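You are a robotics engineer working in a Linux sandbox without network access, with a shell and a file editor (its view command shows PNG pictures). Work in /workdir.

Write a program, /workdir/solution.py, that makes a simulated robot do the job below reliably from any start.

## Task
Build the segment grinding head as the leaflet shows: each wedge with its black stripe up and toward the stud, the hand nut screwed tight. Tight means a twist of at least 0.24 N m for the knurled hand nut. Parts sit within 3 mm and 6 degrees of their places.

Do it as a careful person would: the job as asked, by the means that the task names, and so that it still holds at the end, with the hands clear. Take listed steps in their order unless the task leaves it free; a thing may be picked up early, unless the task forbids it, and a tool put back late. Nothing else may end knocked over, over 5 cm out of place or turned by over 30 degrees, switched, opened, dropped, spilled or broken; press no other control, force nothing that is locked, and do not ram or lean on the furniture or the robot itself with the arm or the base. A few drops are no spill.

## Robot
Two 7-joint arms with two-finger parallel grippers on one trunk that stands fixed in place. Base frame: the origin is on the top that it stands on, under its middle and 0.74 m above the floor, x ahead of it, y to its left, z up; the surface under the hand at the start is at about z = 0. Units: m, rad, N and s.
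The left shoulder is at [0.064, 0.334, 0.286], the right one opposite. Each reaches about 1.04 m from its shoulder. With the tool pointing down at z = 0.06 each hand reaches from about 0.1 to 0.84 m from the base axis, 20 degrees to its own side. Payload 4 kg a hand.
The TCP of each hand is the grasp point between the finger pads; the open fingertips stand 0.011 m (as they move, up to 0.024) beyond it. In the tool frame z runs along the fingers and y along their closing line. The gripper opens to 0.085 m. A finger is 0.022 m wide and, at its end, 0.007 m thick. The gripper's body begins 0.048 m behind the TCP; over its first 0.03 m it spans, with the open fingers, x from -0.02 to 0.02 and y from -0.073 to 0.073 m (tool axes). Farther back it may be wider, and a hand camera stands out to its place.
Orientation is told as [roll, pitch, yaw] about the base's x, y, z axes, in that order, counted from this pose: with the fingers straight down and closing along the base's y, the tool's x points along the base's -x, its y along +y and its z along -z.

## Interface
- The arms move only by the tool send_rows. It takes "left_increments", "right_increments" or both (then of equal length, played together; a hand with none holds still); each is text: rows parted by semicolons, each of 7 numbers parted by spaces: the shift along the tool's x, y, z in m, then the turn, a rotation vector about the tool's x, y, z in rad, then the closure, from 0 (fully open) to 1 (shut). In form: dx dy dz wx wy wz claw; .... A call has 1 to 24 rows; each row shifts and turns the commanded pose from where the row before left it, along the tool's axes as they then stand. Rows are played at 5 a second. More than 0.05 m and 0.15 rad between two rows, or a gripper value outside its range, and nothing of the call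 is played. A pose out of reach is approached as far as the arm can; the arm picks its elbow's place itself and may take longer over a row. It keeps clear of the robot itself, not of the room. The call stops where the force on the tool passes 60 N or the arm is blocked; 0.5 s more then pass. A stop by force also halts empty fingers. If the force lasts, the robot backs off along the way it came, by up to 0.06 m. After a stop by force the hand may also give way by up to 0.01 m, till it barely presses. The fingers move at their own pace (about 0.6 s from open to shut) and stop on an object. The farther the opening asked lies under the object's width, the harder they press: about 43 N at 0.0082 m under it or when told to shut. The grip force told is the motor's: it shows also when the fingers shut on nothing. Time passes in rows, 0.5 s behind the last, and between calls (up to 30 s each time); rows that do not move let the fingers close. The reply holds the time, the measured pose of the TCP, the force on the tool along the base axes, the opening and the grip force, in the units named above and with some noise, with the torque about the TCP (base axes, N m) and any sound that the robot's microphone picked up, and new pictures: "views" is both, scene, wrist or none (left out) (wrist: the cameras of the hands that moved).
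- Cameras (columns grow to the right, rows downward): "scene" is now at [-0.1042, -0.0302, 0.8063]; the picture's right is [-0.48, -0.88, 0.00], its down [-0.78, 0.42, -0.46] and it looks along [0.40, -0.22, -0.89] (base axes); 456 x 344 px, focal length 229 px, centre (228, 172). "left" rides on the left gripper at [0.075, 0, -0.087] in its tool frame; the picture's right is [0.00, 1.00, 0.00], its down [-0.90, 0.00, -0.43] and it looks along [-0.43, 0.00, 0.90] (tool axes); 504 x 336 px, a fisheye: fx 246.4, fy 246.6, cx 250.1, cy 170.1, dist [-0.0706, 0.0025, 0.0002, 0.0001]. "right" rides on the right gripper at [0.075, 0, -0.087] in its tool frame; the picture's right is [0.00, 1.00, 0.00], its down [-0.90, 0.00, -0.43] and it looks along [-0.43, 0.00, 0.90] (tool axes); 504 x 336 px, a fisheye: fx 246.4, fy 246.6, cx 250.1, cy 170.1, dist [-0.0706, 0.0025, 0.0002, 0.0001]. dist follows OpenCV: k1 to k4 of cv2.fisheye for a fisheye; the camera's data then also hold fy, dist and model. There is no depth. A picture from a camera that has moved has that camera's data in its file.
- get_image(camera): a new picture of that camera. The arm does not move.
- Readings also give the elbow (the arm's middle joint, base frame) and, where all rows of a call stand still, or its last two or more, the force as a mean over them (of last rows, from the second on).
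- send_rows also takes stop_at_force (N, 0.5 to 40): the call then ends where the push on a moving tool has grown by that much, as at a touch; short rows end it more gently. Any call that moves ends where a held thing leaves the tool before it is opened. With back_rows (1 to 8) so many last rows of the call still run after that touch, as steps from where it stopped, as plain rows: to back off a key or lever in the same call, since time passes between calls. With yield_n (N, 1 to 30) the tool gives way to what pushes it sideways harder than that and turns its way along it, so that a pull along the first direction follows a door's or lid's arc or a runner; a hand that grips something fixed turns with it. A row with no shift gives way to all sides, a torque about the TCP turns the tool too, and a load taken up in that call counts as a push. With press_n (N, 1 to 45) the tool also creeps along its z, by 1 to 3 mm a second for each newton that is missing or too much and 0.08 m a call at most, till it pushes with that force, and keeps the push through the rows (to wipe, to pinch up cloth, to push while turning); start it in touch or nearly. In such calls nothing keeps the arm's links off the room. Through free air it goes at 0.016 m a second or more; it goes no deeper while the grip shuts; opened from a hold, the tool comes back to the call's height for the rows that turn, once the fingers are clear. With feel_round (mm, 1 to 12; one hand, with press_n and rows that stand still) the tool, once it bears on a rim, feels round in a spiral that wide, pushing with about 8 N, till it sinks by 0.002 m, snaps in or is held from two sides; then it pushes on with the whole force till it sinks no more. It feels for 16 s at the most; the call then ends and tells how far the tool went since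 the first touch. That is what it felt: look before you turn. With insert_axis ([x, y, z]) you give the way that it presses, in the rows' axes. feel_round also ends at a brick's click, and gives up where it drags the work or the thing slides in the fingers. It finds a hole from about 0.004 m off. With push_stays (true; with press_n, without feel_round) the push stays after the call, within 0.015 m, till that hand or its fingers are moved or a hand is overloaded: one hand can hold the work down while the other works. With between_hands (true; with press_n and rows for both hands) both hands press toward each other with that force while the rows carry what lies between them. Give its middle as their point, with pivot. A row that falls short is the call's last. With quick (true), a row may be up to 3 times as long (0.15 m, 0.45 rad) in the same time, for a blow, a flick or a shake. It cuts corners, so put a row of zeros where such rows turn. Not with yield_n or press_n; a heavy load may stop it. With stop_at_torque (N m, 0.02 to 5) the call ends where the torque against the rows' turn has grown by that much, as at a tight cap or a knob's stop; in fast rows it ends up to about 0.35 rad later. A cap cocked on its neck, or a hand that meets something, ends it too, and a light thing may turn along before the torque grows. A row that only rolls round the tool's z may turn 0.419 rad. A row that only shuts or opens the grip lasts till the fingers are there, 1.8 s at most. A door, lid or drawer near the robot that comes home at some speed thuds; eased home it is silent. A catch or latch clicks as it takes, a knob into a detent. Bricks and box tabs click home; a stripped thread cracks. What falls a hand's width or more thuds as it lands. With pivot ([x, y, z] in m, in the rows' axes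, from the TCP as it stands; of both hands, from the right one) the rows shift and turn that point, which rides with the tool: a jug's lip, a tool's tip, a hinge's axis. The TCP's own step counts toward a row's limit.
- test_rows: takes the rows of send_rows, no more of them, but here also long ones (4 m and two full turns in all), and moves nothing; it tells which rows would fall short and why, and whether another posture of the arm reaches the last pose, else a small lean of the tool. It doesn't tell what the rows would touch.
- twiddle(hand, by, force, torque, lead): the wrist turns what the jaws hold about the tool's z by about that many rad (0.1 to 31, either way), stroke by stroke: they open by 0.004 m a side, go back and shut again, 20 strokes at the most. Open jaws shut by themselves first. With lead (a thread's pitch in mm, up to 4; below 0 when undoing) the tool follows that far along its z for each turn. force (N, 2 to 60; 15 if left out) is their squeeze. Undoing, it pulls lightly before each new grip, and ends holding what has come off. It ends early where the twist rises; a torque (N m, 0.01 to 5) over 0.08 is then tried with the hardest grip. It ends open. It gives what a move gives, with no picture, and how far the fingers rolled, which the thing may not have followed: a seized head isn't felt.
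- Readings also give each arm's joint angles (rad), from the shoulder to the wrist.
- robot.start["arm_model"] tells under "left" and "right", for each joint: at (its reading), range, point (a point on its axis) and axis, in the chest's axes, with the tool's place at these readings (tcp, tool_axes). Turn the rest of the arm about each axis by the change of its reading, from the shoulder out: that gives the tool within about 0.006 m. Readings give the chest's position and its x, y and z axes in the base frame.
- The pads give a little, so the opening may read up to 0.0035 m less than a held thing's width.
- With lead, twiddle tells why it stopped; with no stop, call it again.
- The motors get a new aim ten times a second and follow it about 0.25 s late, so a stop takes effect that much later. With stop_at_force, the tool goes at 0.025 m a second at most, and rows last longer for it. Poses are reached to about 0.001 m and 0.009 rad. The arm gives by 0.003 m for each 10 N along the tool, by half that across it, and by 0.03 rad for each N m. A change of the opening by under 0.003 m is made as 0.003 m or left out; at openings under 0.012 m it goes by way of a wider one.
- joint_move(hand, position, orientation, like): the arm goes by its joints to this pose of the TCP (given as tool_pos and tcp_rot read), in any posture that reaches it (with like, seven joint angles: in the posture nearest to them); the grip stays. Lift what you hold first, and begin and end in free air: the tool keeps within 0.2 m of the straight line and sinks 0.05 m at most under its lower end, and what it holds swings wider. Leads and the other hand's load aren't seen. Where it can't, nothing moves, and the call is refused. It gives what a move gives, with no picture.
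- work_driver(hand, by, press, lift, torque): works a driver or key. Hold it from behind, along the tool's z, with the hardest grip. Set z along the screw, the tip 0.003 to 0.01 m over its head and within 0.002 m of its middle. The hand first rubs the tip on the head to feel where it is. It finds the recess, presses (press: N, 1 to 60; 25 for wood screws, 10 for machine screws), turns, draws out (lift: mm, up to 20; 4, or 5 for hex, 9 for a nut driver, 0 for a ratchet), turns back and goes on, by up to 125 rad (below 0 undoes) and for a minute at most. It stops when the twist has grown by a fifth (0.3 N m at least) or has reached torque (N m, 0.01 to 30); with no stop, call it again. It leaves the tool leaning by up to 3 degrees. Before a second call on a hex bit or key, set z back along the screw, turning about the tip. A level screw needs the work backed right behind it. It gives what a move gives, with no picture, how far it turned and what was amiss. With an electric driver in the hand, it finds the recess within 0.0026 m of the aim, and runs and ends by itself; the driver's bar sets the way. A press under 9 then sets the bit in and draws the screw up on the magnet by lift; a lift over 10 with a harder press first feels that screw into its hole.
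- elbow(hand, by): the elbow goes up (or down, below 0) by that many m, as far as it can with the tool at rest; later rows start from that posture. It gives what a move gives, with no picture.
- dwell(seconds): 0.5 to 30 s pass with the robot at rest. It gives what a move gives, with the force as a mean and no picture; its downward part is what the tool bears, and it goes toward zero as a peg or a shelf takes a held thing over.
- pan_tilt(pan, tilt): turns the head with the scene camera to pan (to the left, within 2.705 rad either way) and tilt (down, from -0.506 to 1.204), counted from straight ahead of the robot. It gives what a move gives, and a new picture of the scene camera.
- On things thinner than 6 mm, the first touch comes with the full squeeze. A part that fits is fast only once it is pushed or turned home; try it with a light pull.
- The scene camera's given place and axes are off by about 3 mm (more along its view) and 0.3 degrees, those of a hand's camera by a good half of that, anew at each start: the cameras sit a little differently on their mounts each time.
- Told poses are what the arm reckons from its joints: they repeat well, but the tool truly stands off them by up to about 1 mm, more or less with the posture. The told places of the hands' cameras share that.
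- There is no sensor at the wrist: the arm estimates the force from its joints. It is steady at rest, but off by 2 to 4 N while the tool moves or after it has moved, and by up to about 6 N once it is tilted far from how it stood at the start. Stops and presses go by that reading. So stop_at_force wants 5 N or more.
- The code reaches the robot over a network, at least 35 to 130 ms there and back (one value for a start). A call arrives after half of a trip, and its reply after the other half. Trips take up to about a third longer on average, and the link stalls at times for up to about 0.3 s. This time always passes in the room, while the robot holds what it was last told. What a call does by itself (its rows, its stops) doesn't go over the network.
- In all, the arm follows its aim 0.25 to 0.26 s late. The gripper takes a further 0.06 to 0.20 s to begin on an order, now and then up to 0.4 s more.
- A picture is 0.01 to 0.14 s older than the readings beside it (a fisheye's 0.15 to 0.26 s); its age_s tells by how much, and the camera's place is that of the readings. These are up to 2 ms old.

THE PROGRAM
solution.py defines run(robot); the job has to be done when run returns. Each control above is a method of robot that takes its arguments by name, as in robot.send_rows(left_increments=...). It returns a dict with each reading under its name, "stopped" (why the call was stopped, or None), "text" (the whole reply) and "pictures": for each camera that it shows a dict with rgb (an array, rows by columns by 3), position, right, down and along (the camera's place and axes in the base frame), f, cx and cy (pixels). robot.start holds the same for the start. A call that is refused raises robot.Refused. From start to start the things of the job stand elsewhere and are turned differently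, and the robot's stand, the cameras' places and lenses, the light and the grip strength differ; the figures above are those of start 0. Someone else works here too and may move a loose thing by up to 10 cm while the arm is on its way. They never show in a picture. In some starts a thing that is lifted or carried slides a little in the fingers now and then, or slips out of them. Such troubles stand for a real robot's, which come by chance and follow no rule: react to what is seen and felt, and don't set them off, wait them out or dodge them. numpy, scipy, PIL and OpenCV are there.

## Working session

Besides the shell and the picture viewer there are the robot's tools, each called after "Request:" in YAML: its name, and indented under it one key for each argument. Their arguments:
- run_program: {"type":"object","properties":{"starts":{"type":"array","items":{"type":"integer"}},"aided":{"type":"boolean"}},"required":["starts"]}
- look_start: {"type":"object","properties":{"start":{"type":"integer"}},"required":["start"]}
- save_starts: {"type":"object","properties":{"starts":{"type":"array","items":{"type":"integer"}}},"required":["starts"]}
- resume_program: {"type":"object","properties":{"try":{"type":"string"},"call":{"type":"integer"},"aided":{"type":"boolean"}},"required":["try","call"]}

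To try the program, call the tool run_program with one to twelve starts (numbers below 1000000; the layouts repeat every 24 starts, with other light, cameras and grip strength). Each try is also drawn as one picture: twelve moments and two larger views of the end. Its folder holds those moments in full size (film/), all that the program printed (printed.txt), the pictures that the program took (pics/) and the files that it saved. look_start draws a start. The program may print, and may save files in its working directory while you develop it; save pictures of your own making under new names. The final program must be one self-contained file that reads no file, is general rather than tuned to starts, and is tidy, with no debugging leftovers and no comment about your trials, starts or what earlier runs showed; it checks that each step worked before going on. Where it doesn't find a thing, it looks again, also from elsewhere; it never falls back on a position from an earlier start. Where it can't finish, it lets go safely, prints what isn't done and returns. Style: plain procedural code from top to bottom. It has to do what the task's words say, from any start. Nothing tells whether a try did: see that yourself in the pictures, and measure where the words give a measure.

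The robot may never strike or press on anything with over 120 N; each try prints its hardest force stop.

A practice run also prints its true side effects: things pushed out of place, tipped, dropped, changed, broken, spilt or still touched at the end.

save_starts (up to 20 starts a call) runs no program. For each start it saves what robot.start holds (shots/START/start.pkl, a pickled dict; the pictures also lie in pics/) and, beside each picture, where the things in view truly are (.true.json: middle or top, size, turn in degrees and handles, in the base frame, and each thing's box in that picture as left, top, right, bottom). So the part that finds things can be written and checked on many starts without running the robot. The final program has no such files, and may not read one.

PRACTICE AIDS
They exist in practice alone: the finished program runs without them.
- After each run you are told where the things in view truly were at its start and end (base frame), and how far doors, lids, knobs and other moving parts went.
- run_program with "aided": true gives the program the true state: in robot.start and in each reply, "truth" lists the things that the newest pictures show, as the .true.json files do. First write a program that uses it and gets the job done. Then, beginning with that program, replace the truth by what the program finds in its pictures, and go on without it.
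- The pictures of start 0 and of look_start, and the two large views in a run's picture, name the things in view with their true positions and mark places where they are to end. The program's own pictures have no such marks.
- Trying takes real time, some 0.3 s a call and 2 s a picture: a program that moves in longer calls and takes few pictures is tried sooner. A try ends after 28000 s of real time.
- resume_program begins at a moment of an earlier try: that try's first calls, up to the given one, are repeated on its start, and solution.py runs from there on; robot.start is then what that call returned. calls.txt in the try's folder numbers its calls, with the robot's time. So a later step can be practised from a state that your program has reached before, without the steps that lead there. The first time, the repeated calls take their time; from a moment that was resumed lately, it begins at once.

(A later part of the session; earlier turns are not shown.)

```bash
cd /workdir; cat src/c_see.py; cat src/d_shape.py
```

```text
# ---------------------------------------------------------------- pictures

HALF_PIXEL = 0.6


def grey_of(rgb):
    """The colour that grey things have in a picture."""
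    pixels = rgb[::3, ::3].reshape(-1, 3).astype(float)
    pixels = pixels[(pixels.sum(1) > 180) & (pixels.max(1) < 245)]
    shares = pixels / pixels.mean(1, keepdims=True)
    grey = np.median(shares, 0)
    for _ in range(3):
        off = np.abs(shares - grey).sum(1)
        grey = np.median(shares[off <= np.quantile(off, 0.5)], 0)
    return grey


def pixel_rays(raw):
    rows, columns = np.indices(raw["rgb"].shape[:2])
    x, y = (columns + HALF_PIXEL - raw["cx"]) / raw["f"], (rows + HALF_PIXEL - raw["cy"]) / raw.get("fy", raw["f"])
    radius = np.hypot(x, y) + 1e-9
    angle = np.arctan(radius)
    if raw.get("model") == "fisheye":
        for _ in range(12):
            angle = radius / np.polyval([*raw["dist"][::-1], 1], angle ** 2)
    return np.stack([x / radius * np.sin(angle), y / radius * np.sin(angle), np.cos(angle)], -1)


def sort_colours(rgb):
    """Masks of the pixels that could show each material."""
    log = np.log(rgb + 4)
    red, yellow, light = log[..., 0] - log[..., 1], log[..., 1] - log[..., 2], log.mean(-1)
    usual = cv2.medianBlur(np.clip(rgb, 0, 255).astype(np.uint8), 61)
    brighter, lit = light - np.log(usual + 4.0).mean(-1), rgb.max(-1) > 22
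    plain = (np.abs(red) < 0.11) & (np.abs(yellow) < 0.22)
    detail = cv2.morphologyEx(light, cv2.MORPH_CLOSE, np.ones((11, 11))) - cv2.morphologyEx(light, cv2.MORPH_OPEN, np.ones((11, 11)))
    cream = plain & (yellow > 0.9 * red) & (yellow + 0.15 * np.maximum(brighter, -0.1) > 0.06)
    return {"pink": lit & (red > 0.15) & (np.abs(yellow) < 0.5 * red),
            "wood": lit & (red > 0.11) & (yellow > 0.7 * red) & (yellow < 2.1 * red),
            "brass": lit & (yellow > 0.22) & (yellow > 2.0 * red) & (red > -0.12),
            "blue": lit & (red < -0.18) & (yellow < -0.1),
            "cream": ndimage.binary_fill_holes(ndimage.binary_opening(cream, np.ones((3, 3)))),
            "black": (np.abs(red) < 0.2) & (np.abs(yellow) < 0.22) & (brighter < -0.25),
            "steel": plain & (detail > 0.22)}


def develop(camera, raw):
    """A picture with its colours balanced and sorted, and with where the robot stood."""
    if camera not in CAMERAS:
        CAMERAS[camera] = {"greys": [], "mount": np.eye(4), "rays": pixel_rays(raw)}
    lens = CAMERAS[camera]
    if len(lens["greys"]) < 5:
        lens["greys"].append(grey_of(raw["rgb"]))
    rgb = (raw["rgb"] / np.median(lens["greys"], 0)).astype(np.float32)
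    soft = cv2.GaussianBlur(rgb, (0, 0), 0.7)
    axes = np.stack([raw["right"], raw["down"], raw["along"]], 1)
    view = {"camera": camera, "told": pose(raw["position"], Rotation.from_matrix(axes).as_matrix()), "rgb": soft,
            "colours": sort_colours(soft),
            "focal": np.array([raw["f"], raw.get("fy", raw["f"])]), "centre": np.array([raw["cx"], raw["cy"]]) - HALF_PIXEL,
            "dist": raw["dist"] if raw.get("model") == "fisheye" else None,
            "arms": [s for hand in HANDS for s in arm_solids(hand)[:2 if hand == camera else 4]],
            "clear": np.ones(soft.shape[:2], bool)}
    if camera in HANDS:
        view["tool"] = tool(camera)
        view["clear"] = (lens["rays"][..., 2] > 0.56) & ~finger_mask(view, width(camera))
    return view


def camera_pose(view):
    return view["told"] @ CAMERAS[view["camera"]]["mount"]


def project(view, points, camera=None):
    camera = camera_pose(view) if camera is None else camera
    local = (points - camera[:3, 3]) @ camera[:3, :3]
    radius = np.hypot(local[..., 0], local[..., 1]) + 1e-12
    angle = np.arctan2(radius, local[..., 2])
    if view["dist"] is None:
        out = np.tan(np.minimum(angle, 1.5))
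    else:
        out = angle * np.polyval([*view["dist"][::-1], 1], np.minimum(angle, 1.5) ** 2)
    return view["centre"] + view["focal"] * local[..., :2] * (out / radius)[..., None]


def sample(image, pixels, smooth=cv2.INTER_LINEAR):
    """An image's values at any array of pixel positions; zero outside it."""
    flat = pixels.reshape(-1, 2).astype(np.float32)
    padded = np.resize(flat, (-(-len(flat) // 1000), 1000, 2))
    values = cv2.remap(image.astype(np.float32, copy=False), padded, None, smooth)
    return values.reshape((-1,) + image.shape[2:])[:len(flat)].reshape(pixels.shape[:-1] + image.shape[2:])


def paint(mask, pixels, value=1):
    hull = cv2.convexHull(np.clip(pixels * 16, -1e5, 1e5).round().astype(np.int32))
    cv2.fillConvexPoly(mask, hull, value, cv2.LINE_8, 4)


def finger_mask(view, opening):
    """The pixels that a hand's own gripper covers."""
    mask = np.zeros(view["rgb"].shape[:2], np.uint8)
    side, tip = opening / 2, tip_length(opening)
    finger = [grid([-0.012, 0.012], [side - 0.0005, side + 0.009], [tip + 0.001, tip - 0.02, tip - 0.04]),
              np.vstack([grid([-0.015, 0.015], [side, side + 0.014], [tip - 0.005]) * [0.5, 1, 1],
                         grid([-0.015, 0.015], [side - 0.001, side + 0.016], [tip - 0.038])]),
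              np.vstack([grid([-0.021, 0.021], [side - 0.001, side + 0.018], [tip - 0.04]),
                         grid([-0.021, 0.021], [side + 0.036], [tip - 0.047]),
                         grid([-0.021, 0.021], [0.005, 0.04, 0.075], [-0.085])]),
              grid([-0.021, 0.021], [0, 0.015, 0.03], [-0.046, -0.09])]
    for corners in finger:
        for mirror in ([1, 1, 1], [1, -1, 1]):
            paint(mask, project(view, carry(view["tool"], corners * mirror)))
    return cv2.dilate(mask, np.ones((5, 5), np.uint8)) > 0


def free_range(origin, rays, solids):
    """How far each ray runs before it meets one of the solids."""
    ranges = np.full(rays.shape[:-1], 9.0)
    for solid in solids:
        centre, size = solid[0][:3, 3] - origin, norm(solid[1] + [solid[2], solid[2], 0])
        toward_it = rays @ centre > (np.sqrt(centre @ centre - size ** 2) if norm(centre) > size else -9)
        if toward_it.any():
            ranges[toward_it] = np.minimum(ranges[toward_it], ray_range(solid, origin, rays[toward_it]))
    return ranges


def unhidden(view, points, solids, slack=0.003):
    """Which points lie in the picture with none of the solids in front of them."""
    origin = camera_pose(view)[:3, 3]
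    ranges = norm(points - origin)
    seen = sample(view["clear"], project(view, points)) > 0.99
    return seen & (free_range(origin, (points - origin) / ranges[..., None], solids) > ranges - slack)


def snap(camera):
    """A new picture, taken with the arm at rest."""
    if camera in HANDS:
        rest(camera)
    return develop(camera, LINK["robot"].get_image(camera=camera)["pictures"][camera])


def view_poses(target, ranges):
    """Tool poses that show a point in the free part of the hand's picture, and their lines of sight."""
    leans = np.vstack([[0, 0, 0]] + [lean * turn(2, np.arange(8) * np.pi / 4)[:, 0] for lean in (0.22, 0.45, 0.75)])
    R = (spin(leans)[:, None] @ turn(2, np.arange(18) * np.pi / 9) @ DOWN).reshape(-1, 3, 3)
    sight = R @ [-np.sin(0.22), 0, np.cos(0.22)]
    poses = np.concatenate([pose(target - far * sight - R @ LENS, R) for far in ranges])
    return poses, np.tile(sight, (len(ranges), 1))


def look_at(hand, target, ranges, sight=-UP, side=None, gap=0.03, leave_out=(), limit=np.inf):
    """Takes a picture of a point, along about that line of sight. None if the hand can't."""
    take_turn(hand)
    poses, sights = view_poses(target, ranges)
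    costs = 3 * np.arccos(np.clip(sights @ sight, -1, 1)) + np.repeat(0.3 * np.arange(len(ranges)), len(poses) // len(ranges))
    if side is not None:
        costs += 1.5 * np.arccos(np.clip(poses[:, :3, 0] @ side, -1, 1))
    way = target - sights[:, None] * np.linspace(0.035, min(ranges), 14)[:, None]
    costs += 2.0 * (clearance(way, 0.0, obstacles(hand, leave_out)) < 0.008)
    return snap(hand) if go_to_best(hand, poses, costs, gap, limit) else None


def hands_for(point):
    """The working hands, the one that gets to a point more easily first."""
    def awkward(hand):
        return abs(norm(point[:2] - ARMS[hand]["shoulder"][:2]) - 0.36) - 0.1 * (hand == LINK.get("busy"))
    return sorted(WORLD["hands"], key=awkward)


# ---------------------------------------------------------------- the shapes of things

def ring(radius, z, count=24, centre=(0, 0)):
    """The corners of a level polygon whose sides touch a circle."""
    return [*centre, z] + radius / np.cos(np.pi / count) * turn(2, np.arange(count) * 2 * np.pi / count)[:, :, 0]


def drum(radius, low, high, count=24):
    return np.vstack([ring(radius, low, count), ring(radius, high, count)])


def block(size, chamfer=0.0):
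    corners = grid(*[[-1, 1]] * 3)
    return np.vstack([corners * (np.array(size) / 2 - chamfer * (1 - axis)) for axis in np.eye(3)])


def edge_points(a, b, normal, beside, spacing):
    """Rows of point, tangent and the normals of the two faces that meet along the edge from a to b."""
    count = int(norm(b - a) / spacing) + 1
    points = a + (b - a) * (np.arange(count)[:, None] + 0.8) / (count + 0.6)
    return np.c_[points, np.tile(np.r_[(b - a) / norm(b - a), normal, beside], (count, 1))]


def shape(pieces, marks=(), spacing=0.004):
    """The edges of convex pieces, and of closed outlines (corners, face's normal) that lie on them."""
    edges = []
    for corners in pieces:
        hull = ConvexHull(corners)
        for i, j in np.ndindex(hull.neighbors.shape):
            k = hull.neighbors[i, j]
            if k > i and hull.equations[i, :3] @ hull.equations[k, :3] < 0.9999:
                a, b = corners[np.delete(hull.simplices[i], j)]
                if norm(b - a) > 0.0012:
                    edges.append(edge_points(a, b, hull.equations[i, :3], hull.equations[k, :3], spacing))
    for corners, normal in marks:
        edges += [edge_points(a, b, normal, normal, spacing) for a, b in zip(corners, np.roll(corners, -1, 0))]
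    return np.vstack(edges)


def head_edges():
    """The rims of the head, its pockets and its holes."""
    half = np.array([[SLOT_INNER, WEDGE_SLOT], [SLOT_MIDDLE, WEDGE_SLOT], [SLOT_MIDDLE, SEGMENT_SLOT], [SLOT_OUTER, SEGMENT_SLOT]])
    pocket = np.c_[np.vstack([half * [1, -1], half[::-1]]), np.full(8, HEAD_TOP)]
    rims = [pocket @ R.T for R in POCKETS] + [ring(HEAD_RADIUS, HEAD_TOP, 96)]
    rims += [ring(HOLE_RADIUS, HEAD_TOP, 10, (0, y)) for y in (-HOLE_PITCH, HOLE_PITCH)]
    return shape([], [(rim, UP) for rim in rims], 0.005)


def describe(colour, pieces, solids, downs, marks=(), twins=(), spacing=0.004):
    """A kind of thing. It can rest with any of downs pointing down; turned by a twin, it looks nearly the same."""
    edges, corners = shape(pieces, marks, spacing), np.vstack(pieces)
    outline = np.vstack([corners, shape(pieces, [], spacing)[:, :3]])
    skin = [0]
    while len(skin) < 28:
        skin.append(norm(outline[:, None] - outline[skin]).min(1).argmax())
    return {"colour": colour, "edges": edges, "corners": corners, "skin": outline[skin], "solids": solids,
            "size": np.ptp(corners, axis=0), "twins": [np.eye(3), *twins],
            "rests": np.array([spin(lean_of(-np.array(down, float))).T for down in downs])}


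def describe_kinds():
    here, X, Y = np.eye(4), np.array([1, 0, 0]), np.array([0, 1, 0])
    flips = [turn(axis, np.pi) for axis in range(3)]
    foot = 0.04 * np.tan(WEDGE_SLOPE) - WEDGE_HALF
    wedge = np.vstack([grid([-WEDGE_HALF, WEDGE_HALF], [-0.015, 0.015], [0.02]), grid([foot, WEDGE_HALF], [-0.015, 0.015], [-0.02])])
    stripe = grid([-0.0072, -0.0028], [-0.013, 0.013], [0.02])[[0, 1, 3, 2]]
    holes = [ring(0.006, PLATE - 0.013, 10, (x, 0)) for x in (-HOLE_PITCH, HOLE_PITCH)] + [ring(0.0065, 0.013, 12)]
    kinds = {
        "pin": describe("steel", [np.vstack([drum(0.005, -0.0215, 0.0215, 16), drum(0.004, -0.0225, 0.0225, 16)])],
                        [cylinder(here, 0.005, 0.045)], [-UP, X]),
        "sleeve": describe("cream", [drum(0.014, -0.0065, 0.0065)], [cylinder(here, 0.014, 0.013)], [-UP, X],
                           [(ring(0.0065, z * 0.0065, 12), z * UP) for z in (1, -1)]),
        "wedge": describe("brass", [wedge], [box(here, [2 * WEDGE_HALF, 0.03, 0.04])],
                          [-UP, UP, X, Y, -Y, [-np.cos(WEDGE_SLOPE), 0, -np.sin(WEDGE_SLOPE)]], [(stripe, UP)], flips, 0.003),
        "disc": describe("blue", [drum(0.0575, -0.013, PLATE - 0.013, 48), drum(BOSS, PLATE - 0.013, 0.013)],
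                         [cylinder(pose([0, 0, PLATE / 2 - 0.013]), 0.0575, PLATE), cylinder(here, BOSS, 0.026)],
                         [-UP, UP], [(hole, UP) for hole in holes], turn(2, np.arange(1, 12) * np.pi / 12)),
        "segment": describe("pink", [block([0.018, 0.05, 0.085], 0.001)], [box(here, [0.018, 0.05, 0.085])], [-UP, X, Y]),
        "nut": describe("black", [drum(0.018, -0.01, 0.01)], [cylinder(here, 0.018, 0.02)], [-UP, UP, X],
                        [(ring(0.006, -0.01, 12), -UP)], flips[:1])}
    for kind, size in (("wedge rack", [0.244, 0.112, 0.018]), ("segment rack", [0.242, 0.081, 0.018])):
        kinds[kind] = describe("wood", [block(size)], [box(here, size)], [-UP], spacing=0.008)
    return kinds


POCKETS = turn(2, np.pi / 2 + np.arange(6) * np.pi / 3)
HEAD_EDGES = head_edges()
KINDS = describe_kinds()
ROUND = ("pin", "sleeve", "disc", "nut")


def solids_of(kind, T):
    return [(T @ place, half, radius) for place, half, radius in KINDS[kind]["solids"]]


# ---------------------------------------------------------------- fitting shapes to pictures

def edge_offsets(view, pixels, normals, reach, least=3.0):
    """Along each normal: how far off the nearest strong change of colour lies, and whether there is one."""
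    steps = np.arange(-reach - 0.75, reach + 0.8, 0.25)
    profile = sample(view["rgb"], pixels[:, None] + steps[:, None] * normals[:, None], cv2.INTER_CUBIC)
    slope = norm(profile[:, 4:] - profile[:, :-4]) / np.sqrt(3)
    steps = steps[2:-2]
    before, peak, after = slope[:, :-2], slope[:, 1:-1], slope[:, 2:]
    merit = np.where((peak >= before) & (peak > after) & (peak > least), np.sqrt(peak), 0)
    merit *= np.exp(-0.5 * (steps[1:-1] / reach) ** 2)
    i, k = np.arange(len(pixels)), merit.argmax(1)
    bend = np.minimum(before[i, k] - 2 * peak[i, k] + after[i, k], -1e-6)
    return steps[k + 1] + np.clip(0.125 * (before[i, k] - after[i, k]) / bend, -0.25, 0.25), merit[i, k] > 0


def picture_normals(view, points, tangents, camera):
    pixels = project(view, points, camera)
    along = project(view, points + 1e-4 * tangents, camera) - pixels
    along /= norm(along)[:, None] + 1e-12
    return pixels, np.c_[along[:, 1], -along[:, 0]]


def shown_edges(view, edges, T, solids):
    """The edges of a shape at T that a picture should show."""
    sight = carry(inverse(T), camera_pose(view)[None, :3, 3]) - edges[:, :3]
    sight /= norm(sight)[:, None]
    a, b = (edges[:, 6:9] * sight).sum(1), (edges[:, 9:] * sight).sum(1)
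    bend = (edges[:, 6:9] * edges[:, 9:]).sum(1)
    edges = edges[(a * b < 0) | ((np.minimum(a, b) > 0.12) & ((bend < 0.85) | (bend > 0.9999)))]
    return edges[unhidden(view, carry(T, edges[:, :3]), solids)] if len(edges) else edges


def nudged(T, x):
    """A pose shifted and turned along its own axes."""
    return T @ pose(x[:3], spin(x[3:6]))


def refine(views, shown, placing, count, prior, reaches):
    """Finds the count numbers x for which placing(x, view), a shape's and a camera's pose, best explains the edges.

    prior(x) tells in standard deviations how far x is from what is known otherwise.
    Also gives, for each view, how well each edge point is met (0 to 1).
    """
    def misses(x):
        seen = [project(view, carry(T, points), camera) for view, points, _, _ in matches for T, camera in [placing(x, view)]]
        return np.concatenate([((p - target) * normals).sum(1) for p, (_, _, target, normals) in zip(seen, matches)] + [prior(x)])

    x = np.zeros(count)
    for reach in reaches:
        matches, found = [], []
        for view, edges in zip(views, shown):
            T, camera = placing(x, view)
            pixels, normals = picture_normals(view, carry(T, edges[:, :3]), edges[:, 3:6] @ T[:3, :3].T, camera)
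            offsets, there = edge_offsets(view, pixels, normals, reach)
            matches.append((view, edges[:, :3], pixels + offsets[:, None] * normals, normals))
            found.append(there)
        found = np.concatenate(found)
        miss = misses(x)
        slopes = np.stack([misses(x + step) - miss for step in 1e-5 * np.eye(count)], 1) / 1e-5
        step, weights = np.zeros(count), np.ones(len(miss))
        for _ in range(4):
            weights[:len(found)] = found / (1 + ((miss + slopes @ step)[:len(found)] / (0.25 * reach)) ** 2)
            step = -np.linalg.solve((slopes.T * weights) @ slopes + np.eye(count), (slopes.T * weights) @ miss)
        x = x + step
    met = found * np.exp(-((miss + slopes @ step)[:len(found)] / 0.8) ** 2)
    return x, np.split(met, np.cumsum([len(edges) for edges in shown])[:-1])


def fit_shape(views, edges, T, prior, reaches, solids=()):
    """The pose near T at which a shape meets the pictures' edges, and how well it does (0 to 1)."""
    shown = [(view, shown_edges(view, edges, T, [*view["arms"], *solids])) for view in views]
    shown = [pair for pair in shown if len(pair[1]) > 5]
    if not shown:
        return T, 0.0
    x, met = refine(*zip(*shown), lambda x, view: (nudged(T, x), camera_pose(view)), 6, lambda x: prior(nudged(T, x)), reaches)
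    return nudged(T, x), np.concatenate(met).mean()


def near(T, spread, axes=np.eye(3)):
    """A prior: the pose lies within about these spreads of T, along and about the axes."""
    def prior(found):
        R = found[:3, :3] @ T[:3, :3].T
        turned = np.array([R[2, 1] - R[1, 2], R[0, 2] - R[2, 0], R[1, 0] - R[0, 1]]) / 2
        return np.r_[(found[:3, 3] - T[:3, 3]) @ axes, turned @ axes] / spread
    return prior


# ---------------------------------------------------------------- finding the head

def top_map(view, image, frame, half, cell, height):
    """An image as it lies on a level plane; rows run along the frame's x, columns along its y."""
    x, y = (np.arange(-round(h / cell), round(h / cell) + 1) * cell for h in half)
    points = carry(frame, grid(x, y, [height]))
    return sample(image, project(view, points).reshape(len(x), len(y), 2))


def guess_benches(views):
    """Bench frames that would put the two wooden racks where the pictures show wood."""
    middle, cell, half = pose([0.3, 0, 0]), 0.01, (0.7, 1.2)
    wood = np.max([top_map(v, v["colours"]["wood"] & v["clear"], middle, half, cell, 0.015) for v in views], 0)
    wood = cv2.GaussianBlur(wood, (0, 0), 2)
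    guesses = []
    for yaw in np.radians(np.arange(-80, 81, 4)):
        local = grid(*[np.arange(-35, 36) * cell] * 2, [0]) @ turn(2, yaw)
        racks = (np.abs(local[:, 0]) < 0.125) & (np.abs(np.abs(local[:, 1]) - 0.205) < 0.045)
        score = cv2.filter2D(wood, -1, (racks / racks.sum()).reshape(71, 71), borderType=cv2.BORDER_CONSTANT)
        for i, j in np.argwhere((score == ndimage.maximum_filter(score, 21)) & (score > 0.08)):
            guesses.append((score[i, j], middle @ pose([i * cell - half[0], j * cell - half[1], 0], turn(2, yaw))))
    kept = []
    for _, bench in sorted(guesses, key=lambda guess: -guess[0]):
        if all(difference(bench, known)[0] > 0.12 for known in kept):
            kept.append(bench)
    return kept


def match_head(view, bench):
    """The frame near bench at which the head's rims best meet the picture's edges, and how well (0 to 1)."""
    cell, half = 0.001, 0.2
    grey = top_map(view, np.log(view["rgb"].mean(-1) + 20), bench, (half, half), cell, HEAD_TOP)
    slope = cv2.Sobel(grey, cv2.CV_32F, 0, 1) + 1j * cv2.Sobel(grey, cv2.CV_32F, 1, 0)
    field = slope ** 2 / (np.abs(slope) ** 2 + 0.1 ** 2)
    points, tangents = HEAD_EDGES[:, :3], HEAD_EDGES[:, 3:6]
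    best = (-1, bench)
    for yaw in np.radians(np.arange(-29, 30, 2)):
        R = turn(2, yaw)
        cells, along = np.round(points @ R.T / cell).astype(int) + 100, tangents @ R.T
        stamp = np.zeros((201, 201), complex)
        stamp[cells[:, 0], cells[:, 1]] = -(along[:, 0] + 1j * along[:, 1]) ** 2 / len(points)
        score = sum(cv2.matchTemplate(part(field).astype(np.float32), part(stamp).astype(np.float32), cv2.TM_CCORR)
                    for part in (np.real, np.imag))
        i, j = np.unravel_index(score.argmax(), score.shape)
        if score[i, j] > best[0]:
            best = (score[i, j], bench @ pose([(i + 100) * cell - half, (j + 100) * cell - half, 0], R))
    return best[1], best[0]


def calibrate(hand):
    """Pictures the head from all round, to learn its place and how the hand's camera sits on its mount."""
    views = []
    for k in range(4):
        middle = WORLD["bench"][:3, 3] + HEAD_TOP * UP
        side = turn(2, polar(hand, pose(middle))[0] + (k - 1.5) * np.pi / 2)[:, 0]
        view = look_at(hand, middle, [0.31, 0.36] if k % 2 == 0 else [0.21, 0.25, 0.3], side=side, limit=4)
        if view is None:
            continue
        if not views:
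            bench, score = match_head(view, WORLD["bench"])
            if score < 0.3:
                continue
            WORLD["bench"] = bench
        views.append(view)
    if len(views) < 2:
        return False
    bench = WORLD["bench"]
    spread = np.array([0.02, 0.02, 1e-5, 1e-5, 1e-5, 0.1, 6e-4, 6e-4, 8e-4, 5e-4, 5e-4, 5e-4])
    shown = [shown_edges(view, HEAD_EDGES, bench, []) for view in views]
    x, met = refine(views, shown, lambda x, view: (nudged(bench, x), nudged(view["told"], x[6:])), 12,
                    lambda x: x / spread, [5, 4, 3, 3, 2, 2, 1.5])
    if np.concatenate(met).mean() < 0.35:
        return False
    WORLD["bench"], CAMERAS[hand]["mount"] = nudged(bench, x), nudged(np.eye(4), x[6:])
    WORLD["views"] += views
    return True


def find_head(views):
    """Finds the head, turning the scene camera if need be, and calibrates the hands that can reach it."""
    for pan in (None, -0.7, 0.0, 0.7):
        if pan is not None:
            LINK["now"] = LINK["robot"].pan_tilt(pan=pan, tilt=1.0)
            views = [snap("scene")] + views
        matches = [match_head(views[0], bench) for bench in guess_benches(views)[:3]]
        for bench, score in sorted(matches, key=lambda match: -match[1]):
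            if score > 0.25:
                WORLD["bench"] = bench
                hands = [hand for hand in HANDS if norm(bench[:2, 3] - ARMS[hand]["shoulder"][:2]) < 0.65]
                WORLD["hands"] = [hand for hand in hands if calibrate(hand)]
                if WORLD["hands"]:
                    return True
    return False
```

```bash
cd /workdir; cat src/e_find.py; cat src/f_plan.py; cat src/g_job.py
```

```text
# ---------------------------------------------------------------- finding the parts

def range_image(view, solids):
    camera = camera_pose(view)
    rays = CAMERAS[view["camera"]]["rays"][1::3, 1::3] @ camera[:3, :3].T
    ranges = cv2.resize(free_range(camera[:3, 3], rays, solids), view["clear"].shape[::-1], interpolation=cv2.INTER_NEAREST)
    return cv2.erode(ranges, np.ones((3, 3)))


def clues_for(kind, views, leave_out=()):
    """Per view and pixel: how surely it shows a new thing of this kind, whether it tells anything, and the free range."""
    colour, clues = KINDS[kind]["colour"], []
    alike = [part for part in WORLD["parts"] if part["pose"] is not None and KINDS[part["kind"]]["colour"] == colour]
    solids = head_solids() + part_solids([*leave_out, *alike])
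    for view in views:
        ranges = range_image(view, solids + [box(pose([0, 0, -0.51]), [4, 4, 1])])
        if "backdrop" not in view:
            view["backdrop"] = range_image(view, backdrop_solids() + trunk_solids() + view["arms"])
        tells = (view["clear"] & (ranges < view["backdrop"])).astype(np.uint8)
        for part in alike:
            if not any(part is p for p in leave_out):
                paint(tells, project(view, carry(part["pose"], KINDS[part["kind"]]["corners"] * 1.04)), 0)
        shows = cv2.GaussianBlur(view["colours"][colour].astype(np.float32), (0, 0), 0.8)
        clues.append((view, np.dstack([shows * tells, tells, ranges]).astype(np.float32)))
    return clues


def votes(clues, points):
    """In how many views each point shows the colour, and in how many it could."""
    counts = np.zeros(points.shape[:-1] + (2,))
    for view, clue in clues:
        values = sample(clue, project(view, points))
        counts += values[..., :2] * (norm(points - camera_pose(view)[:3, 3]) < values[..., 2] + 0.002)[..., None]
    return counts[..., 0], counts[..., 1]


def filling(kind, clues, poses):
    """How well things at these poses stay within the coloured pixels (0 to 1)."""
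    skin = KINDS[kind]["skin"]
    hits, chances = votes(clues, carry(poses, skin * (1 - 0.003 / KINDS[kind]["size"])))
    return ((hits + 0.25) / (chances + 0.4)).mean(-1)


def lowest(kind, poses):
    return carry(poses, KINDS[kind]["corners"])[..., 2].min(-1)


def guess_poses(kind, clues, seed):
    """Poses of a thing round a seed point that fill the colour well: one for each way to rest, and some leaning ones."""
    random, rests, reach = np.random.default_rng(0), KINDS[kind]["rests"], KINDS[kind]["size"].max() / 2
    leans = np.arange(len(rests) + 2 * (KINDS[kind]["colour"] != "wood")) >= len(rests)
    count = (len(leans), 360)
    R = np.concatenate([np.repeat(rests[:, None], count[1], 1), spin(random.normal(0, 2, (leans.sum(), count[1], 3)))])
    poses = pose(seed + random.uniform(-0.8, 0.8, count + (3,)) * reach, turn(2, random.uniform(0, 2 * np.pi, count)) @ R)
    poses[:, ::2, 2, 3] -= lowest(kind, poses[:, ::2])
    for scale in (0.3, 0.2, 0.14, 0.09, 0.06, 0.035, 0.02, 0):
        poses[..., 2, 3] -= np.minimum(lowest(kind, poses), 0)
        scores = filling(kind, clues, poses)
        best = np.take_along_axis(poses, np.argsort(-scores)[:, :8, None, None], 1)
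        noise = random.normal(0, scale, (len(leans), 128, 6)) * (np.arange(128) >= 8)[:, None]
        noise[~leans, :, 3:5] = 0
        poses = np.tile(best, (1, 16, 1, 1))
        poses = pose(poses[..., :3, 3] + noise[..., :3] * reach * [0.7, 0.7, 0.35], spin(1.5 * noise[..., 3:]) @ poses[..., :3, :3])
    scores, kept = scores.max(1), []
    for i in np.argsort(-scores - 0.02 * ~leans):
        skin = carry(poses[i, 0], KINDS[kind]["skin"])
        unlike = all(np.min([distance(solid, skin) for solid in solids_of(kind, T)], 0).max() > 0.003 for T in kept)
        if unlike and scores[i] > max(scores.max() - 0.08, 0.5):
            kept.append(poses[i, 0])
    return kept


def rested(kind, T):
    """The pose T, set level and down on the table where it nearly is so, and the spreads that then remain."""
    downs = KINDS[kind]["rests"][:, 2] @ T[:3, :3].T
    if kind in ROUND:
        flat = T[:3, 2] * UP @ UP * T[:3, 2] - UP
        downs = np.array([T[:3, 2] * np.sign(T[2, 2]), -flat / (norm(flat) + 1e-9)])
    up = downs[np.abs(downs[:, 2]).argmax() if kind == "segment" else downs[:, 2].argmax()]
    if abs(up[2]) < np.cos(0.12):
        return T, np.array([0.004, 0.004, 0.004, 0.2, 0.2, 0.2])
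    T = pose(T[:3, 3], spin(-lean_of(up * np.sign(up[2]))) @ T[:3, :3])
    if lowest(kind, T) > 0.004:
        return T, np.array([0.004, 0.004, 0.004, 0.004, 0.004, 0.2])
    return shifted(T, -lowest(kind, T) * UP), np.array([0.004, 0.004, 1e-4, 0.001, 0.001, 0.2])


def stripe_contrast(views, T, solids):
    """How much darker than the rest of a wedge's top its stripe's place looks (-1 to 1); 0 if it isn't seen."""
    points = carry(T, grid([-0.0048, 0.0035], [-0.009, -0.003, 0.003, 0.009], [0.02]))
    contrasts = [0.0]
    for view in views:
        sight = camera_pose(view)[:3, 3] - points[0]
        if sight @ T[:3, 2] > 0.3 * norm(sight):
            stripe, plain = np.log(sample(view["rgb"][..., 0], project(view, points)) + 4).reshape(2, 4)
            contrasts += list((plain - stripe)[unhidden(view, points, solids + view["arms"]).reshape(2, 4).all(0)])
    return np.clip(2 * np.mean(contrasts), -1, 1)


def fit_thing(kind, views, T, prior, reaches, solids):
    own = solids_of(kind, T) if kind == "disc" else []
    T, met = fit_shape(views, KINDS[kind]["edges"], T, prior, reaches, solids + own)
    return T, met * (0.8 + 0.2 * stripe_contrast(views, T, solids) if kind == "wedge" else 1)


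def settle(kind, views, T, solids):
    """Fits a thing's edges, starting at T and at its twins. Gives the best pose and how well it fits."""
    starts = [rested(kind, T @ pose(R=twin)) for twin in KINDS[kind]["twins"]]
    fits = [fit_thing(kind, views, start, near(start, spread), [3, 2], solids) for start, spread in starts]
    start, spread = rested(kind, max(fits, key=lambda fit: fit[1])[0])
    T, met = fit_thing(kind, views, start, near(start, spread), [2, 1.5, 1.5], solids)
    return T, met * (0.93 if spread[3] > 0.1 else 1)


def best_clues(clues, point, count):
    """The clues of the nearest views that show a point."""
    costs = [norm(camera_pose(view)[:3, 3] - point) + 1 - votes([(view, clue)], point + block([0.02] * 3))[1].mean() for view, clue in clues]
    return [clues[i] for i in np.argsort(costs)[:count] if costs[i] < 1.3]


def identify(kind, clues, seed):
    """The pose of the thing at a seed point, and how credible it is."""
    clues = best_clues(clues, seed, 6)
    views, solids = [view for view, _ in clues], trunk_solids() + bench_solids() + part_solids()
    best = (None, 0.0)
    for guess in guess_poses(kind, clues, seed) if len(clues) > 1 else []:
        T, met = settle(kind, views, guess, solids)
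        score = met * filling(kind, clues, T)
        if score > best[1] and clearance(carry(T, KINDS[kind]["skin"] * 0.5), 0.0, solids) > -0.009:
            best = (T, score)
    return best


def spot(kind, views, low, high):
    """Gives poses to the missing things of a kind that the views show between two corners on the bench."""
    cell = 0.005 if KINDS[kind]["size"].min() < 0.02 and KINDS[kind]["size"].max() < 0.05 else 0.008
    axes = [np.arange(a, b, cell) for a, b in zip(low, high)] + [np.arange(0.006, 0.095, 0.01)]
    points = carry(WORLD["bench"], grid(*axes)).reshape(*map(len, axes), 3)
    likely = np.ones(points.shape[:-1])
    blur = np.sort(KINDS[kind]["size"])[1] / 4 / cell
    for part in [part for part in WORLD["parts"] if part["kind"] == kind and part["pose"] is None]:
        clues, open_cells = clues_for(kind, views), likely > 0.45
        hits, chances = votes(clues, points[open_cells])
        likely[open_cells], likely[~open_cells] = hits / (chances + 0.8), 0
        merit, found = ndimage.gaussian_filter(likely * (likely > 0.45), [blur, blur, 0.4]), []
        while len(found) < 8 and merit.max() > 0.15 and not any(score > 0.55 for _, score in found):
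            seed = points[np.unravel_index(merit.argmax(), merit.shape)]
            merit[norm(points - seed) < 0.012 + KINDS[kind]["size"].max() / 3] = 0
            found.append(identify(kind, clues, seed))
        T, score = max(found + [(None, 0.0)], key=lambda fit: fit[1])
        if score < 0.3:
            return
        part["pose"], part["score"] = T, score


def survey():
    """Pictures the whole bench from above."""
    spots = [[x, y, 0.02] for k, y in enumerate([-0.36, -0.18, 0.0, 0.2, 0.4]) for x in [-0.17, 0.11][::1 - 2 * (k % 2)]]
    spots = carry(WORLD["bench"], spots)
    if LINK["busy"] == "left":
        spots = spots[::-1]
    for spot in spots:
        for hand in hands_for(spot):
            view = look_at(hand, spot, [0.33, 0.38, 0.44], limit=4)
            if view is not None:
                WORLD["views"].append(view)
                break


# ---------------------------------------------------------------- planning a grasp

def pinches_of(kind):
    """The ways to pinch a part: closing line, width, points that the pads may cover (midway between them), cost."""
    X, Y = np.eye(3)[:2]
    if kind in ROUND:
        wide, low, high = {"pin": (0.01, -0.022, 0.022), "sleeve": (0.028, -0.0065, 0.0065),
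                           "disc": (2 * BOSS, PLATE - 0.013, 0.013), "nut": (0.036, -0.01, 0.01)}[kind]
        pinches = [(axis, wide, grid([0], [0], np.linspace(low, high, 45)), 0) for axis in turn(2, np.arange(12) * np.pi / 12)[:, 0]]
        if kind in ("sleeve", "nut"):
            pinches.append((UP, high - low, np.vstack([ring(wide * share, 0) for share in (0.3, 0.4, 0.49)]), 1))
        return pinches
    x, y, z = (np.linspace(-half, half, int(half / 0.0008)) for half in KINDS[kind]["size"] / 2)
    if kind == "segment":
        return [(X, 0.018, grid([0], y, z), 0.1), (Y, 0.05, grid(x, [0], z), 0)]
    side = grid(x, [0], z)
    side = side[side[:, 0] > (0.02 - side[:, 2]) * np.tan(WEDGE_SLOPE) - WEDGE_HALF]
    slant = turn(1, -WEDGE_SLOPE / 2)
    return [(Y, 0.03, side, 0), (UP, 0.04, grid(x[x > -0.003], y, [0]), 1),
            (slant[:, 0], 0.0135, grid([0.0012], y, z) @ slant.T, 3)]


def grasps_of(kind):
    """Tool poses in the part's frame, with the width between the pads and a cost that tells how weak the hold is."""
    grasps = []
    for axis, wide, patch, cost in pinches_of(kind):
        first = np.cross(axis, UP) if abs(axis[2]) < 0.9 else np.array([1.0, 0, 0])
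        for along in spin(axis * np.arange(24)[:, None] * np.pi / 12) @ (first / norm(first)):
            across, depth = np.cross(axis, along), patch @ along
            for bite in (0.0035, 0.0065, 0.009, 0.011, 0.0145, 0.018, 0.025):
                reached = patch[depth < depth.min() + bite]
                middle = reached.mean(0) @ across
                covered = reached[np.abs(reached @ across - middle) < 0.011]
                weak = cost + 0.005 / bite + 0.002 / (norm(covered.std(0)) + 1e-4) + 10 * abs(middle)
                if weak < cost + 2.2 and bite < np.ptp(depth) + 0.012:
                    p = (patch[0] @ axis) * axis + middle * across + (depth.min() + bite - tip_length(wide)) * along
                    grasps += [(pose(p, np.stack([s * across, s * axis, along], 1)), wide, weak) for s in (1, -1)]
    return [np.array(column) for column in zip(*grasps)]


def jaw_balls(wide):
    """The hand round a part of this width: a little open, and shut."""
    ajar = hand_balls(wide + SLACK) + [0, 0, tip_length(wide) - tip_length(wide + SLACK), 0]
    return ajar, hand_balls(wide)


def nearby(solids, point, reach):
    return [solid for solid in solids if distance(solid, point) < reach]


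def appraise(hand, tools, widths, way, solids, own=()):
    """The cost of coming to each tool pose from a way off (inf if it can't be done), and the posture to start in."""
    costs, postures = np.full(len(tools), np.inf), np.zeros((len(tools), 7))
    steps = shifted(tools[:, None], way[..., None, :] * np.array([1, 0.5, 0, 0.12, 0.27, 0.75])[:, None])
    gaps = np.zeros(len(tools))
    for wide in np.unique(widths):
        some, (ajar, shut) = widths == wide, jaw_balls(wide)
        gaps[some] = np.minimum(hand_gap(tools[some], shut, solids), hand_gap(tools[some], ajar, [*solids, *own]))
        some &= gaps > 0.0014
        bulky = ajar + [0, 0, 0, 0.002] * (ajar[:, 3:] > 0.005)
        gaps[some] = np.minimum(gaps[some], hand_gap(steps[some], bulky, [*solids, *own]).min(-1))
    free = gaps > 0.0014
    if free.any():
        postures[free], strain = posture_for(hand, steps[free, :3], solids)
        tilt = np.arccos(np.clip(-tools[free, 2, 2], -1, 1))
        costs[free] = strain + 1.5 * tilt + 100 * np.clip(0.004 - gaps[free], 0, 1)
    return costs, postures


def approach_way(tools):
    """The way back from a grasp: upward, but square to the closing line."""
    way = UP - tools[..., :3, 1] * tools[..., 2:3, 1]
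    return 0.07 * way / norm(way)[..., None]


def pick_options(hand, part, leave_out=()):
    """The grasps by which a hand can take a part: (grasp, width, cost, posture), the best first."""
    grasps, widths, costs = GRASPS[part["kind"]]
    tools = part["pose"] @ grasps
    some = np.flatnonzero((tools[:, 2, 2] < -0.3) & (np.abs(tools[:, 2, 1]) < 0.5))
    solids = nearby(obstacles(hand, [part, *leave_out]), part["pose"][:3, 3], 0.6)
    strain, postures = appraise(hand, tools[some], widths[some], approach_way(tools[some]), solids, solids_of(part["kind"], part["pose"]))
    total = costs[some] + strain + 4 * np.abs(tools[some, 2, 1]) + 0.05 * effort(hand, tools[some], postures)
    order = np.argsort(total)[:np.isfinite(total).sum()]
    return grasps[some[order]], widths[some[order]], total[order], postures[order]


def lift_for(kind, seats):
    """The way up from a seat till the part is above everything on the bench."""
    return np.maximum(0.125 - lowest(kind, seats), 0.03)[..., None] * UP


def best_pairing(hand, part, grasps, widths, costs, seats, seat_costs):
    """Of all pairs of a grasp and a seat the cheapest that can be done: cost, grasp's index, seat, posture above it."""
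    upright = -(seats[None, :, 2, :3] * grasps[:, None, :3, 2]).sum(-1)
    bounds = costs[:, None] + seat_costs + 1.5 * np.arccos(np.clip(upright, -1, 1))
    bounds[(upright < 0.3) | (np.abs((seats[None, :, 2, :3] * grasps[:, None, :3, 1]).sum(-1)) > 0.3)] = np.inf
    order = np.argsort(bounds, None)[:np.isfinite(bounds).sum()]
    solids, best = obstacles(hand, [part]), (np.inf, None, None, None)
    for first in range(0, min(len(order), 9000), 300):
        i, j = np.unravel_index(order[first:first + 300], bounds.shape)
        if bounds[i[0], j[0]] > best[0] - 0.3:
            break
        tools = seats[j] @ grasps[i]
        strain, postures = appraise(hand, tools, widths[i], lift_for(part["kind"], seats[j]), solids)
        total = costs[i] + seat_costs[j] + strain + 0.05 * effort(hand, tools, postures)
        k = total.argmin()
        if total[k] < best[0]:
            best = (total[k], i[k], seats[j[k]], postures[k])
    return best


SLACK = 0.009
GRASPS = {kind: grasps_of(kind) for kind in ("pin", "sleeve", "wedge", "disc", "segment", "nut")}


# ---------------------------------------------------------------- the job

COUNTS = {"wedge rack": 1, "segment rack": 1, "disc": 1, "segment": 6, "wedge": 6, "sleeve": 1, "nut": 1, "pin": 2}
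RACK_HOLES = np.array([[-0.08, -0.0364, 0.0195], [-0.02, -0.0364, 0.0195]])


def places_of(kind):
    """Where the parts of a kind belong, in the bench frame."""
    if kind == "pin":
        return pose([[0, y, PIN_TOP - 0.0225] for y in (-HOLE_PITCH, HOLE_PITCH)])
    if kind == "wedge":
        return pose(R=POCKETS) @ pose([0.0628 - WEDGE_HALF, 0, WEDGE_TOP - 0.02])
    if kind == "segment":
        return pose(R=POCKETS) @ pose([(SLOT_OUTER + SLOT_MIDDLE) / 2, 0, POCKET_FLOOR + 0.0425])
    height = {"sleeve": HEAD_TOP + 0.0065, "disc": WEDGE_TOP + 0.013, "nut": WEDGE_TOP + 0.036}[kind]
    return pose([[0, 0, height]], POCKETS[0])


def symmetries_of(kind):
    """The turns that leave a part as it was."""
    steps = {"wedge": 1, "segment": 2, "disc": 2}.get(kind, 24)
    flips = turn(0, np.array([0, np.pi] if kind in ("pin", "sleeve", "segment") else [0]))
    return pose(R=(turn(2, np.arange(steps) * 2 * np.pi / steps)[:, None] @ flips).reshape(-1, 3, 3))


def free_seats(kind):
    places = WORLD["bench"] @ places_of(kind)
    taken = [part["place"] for part in WORLD["parts"] if part["kind"] == kind]
    return np.concatenate([T @ symmetries_of(kind) for k, T in enumerate(places) if k not in taken])


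def take_stock(views):
    WORLD["parts"] = [{"kind": kind, "pose": None, "place": None} for kind, count in COUNTS.items() for _ in range(count)]
    for kind in list(COUNTS)[:-1]:
        spot(kind, views, [-0.34, 0.1 if kind == "segment rack" else -0.48], [0.3, -0.1 if kind == "wedge rack" else 0.48])
    rack = WORLD["parts"][0]["pose"]
    rack = rack @ pose(R=turn(2, np.pi * (rack[:3, 0] @ WORLD["bench"][:3, 0] < 0)))
    for part, hole in zip(WORLD["parts"][-2:], RACK_HOLES):
        part["pose"] = rack @ pose(hole)


def wake(robot):
    for store in (LINK, ARMS, CAMERAS, WORLD):
        store.clear()
    LINK.update(robot=robot, now=robot.start, busy=None)
    WORLD.update(parts=[], views=[], floor=0.1)
    for hand in HANDS:
        read_arm(hand, robot.start)
    return [develop(camera, robot.start["pictures"][camera]) for camera in ("scene", *HANDS)]
```

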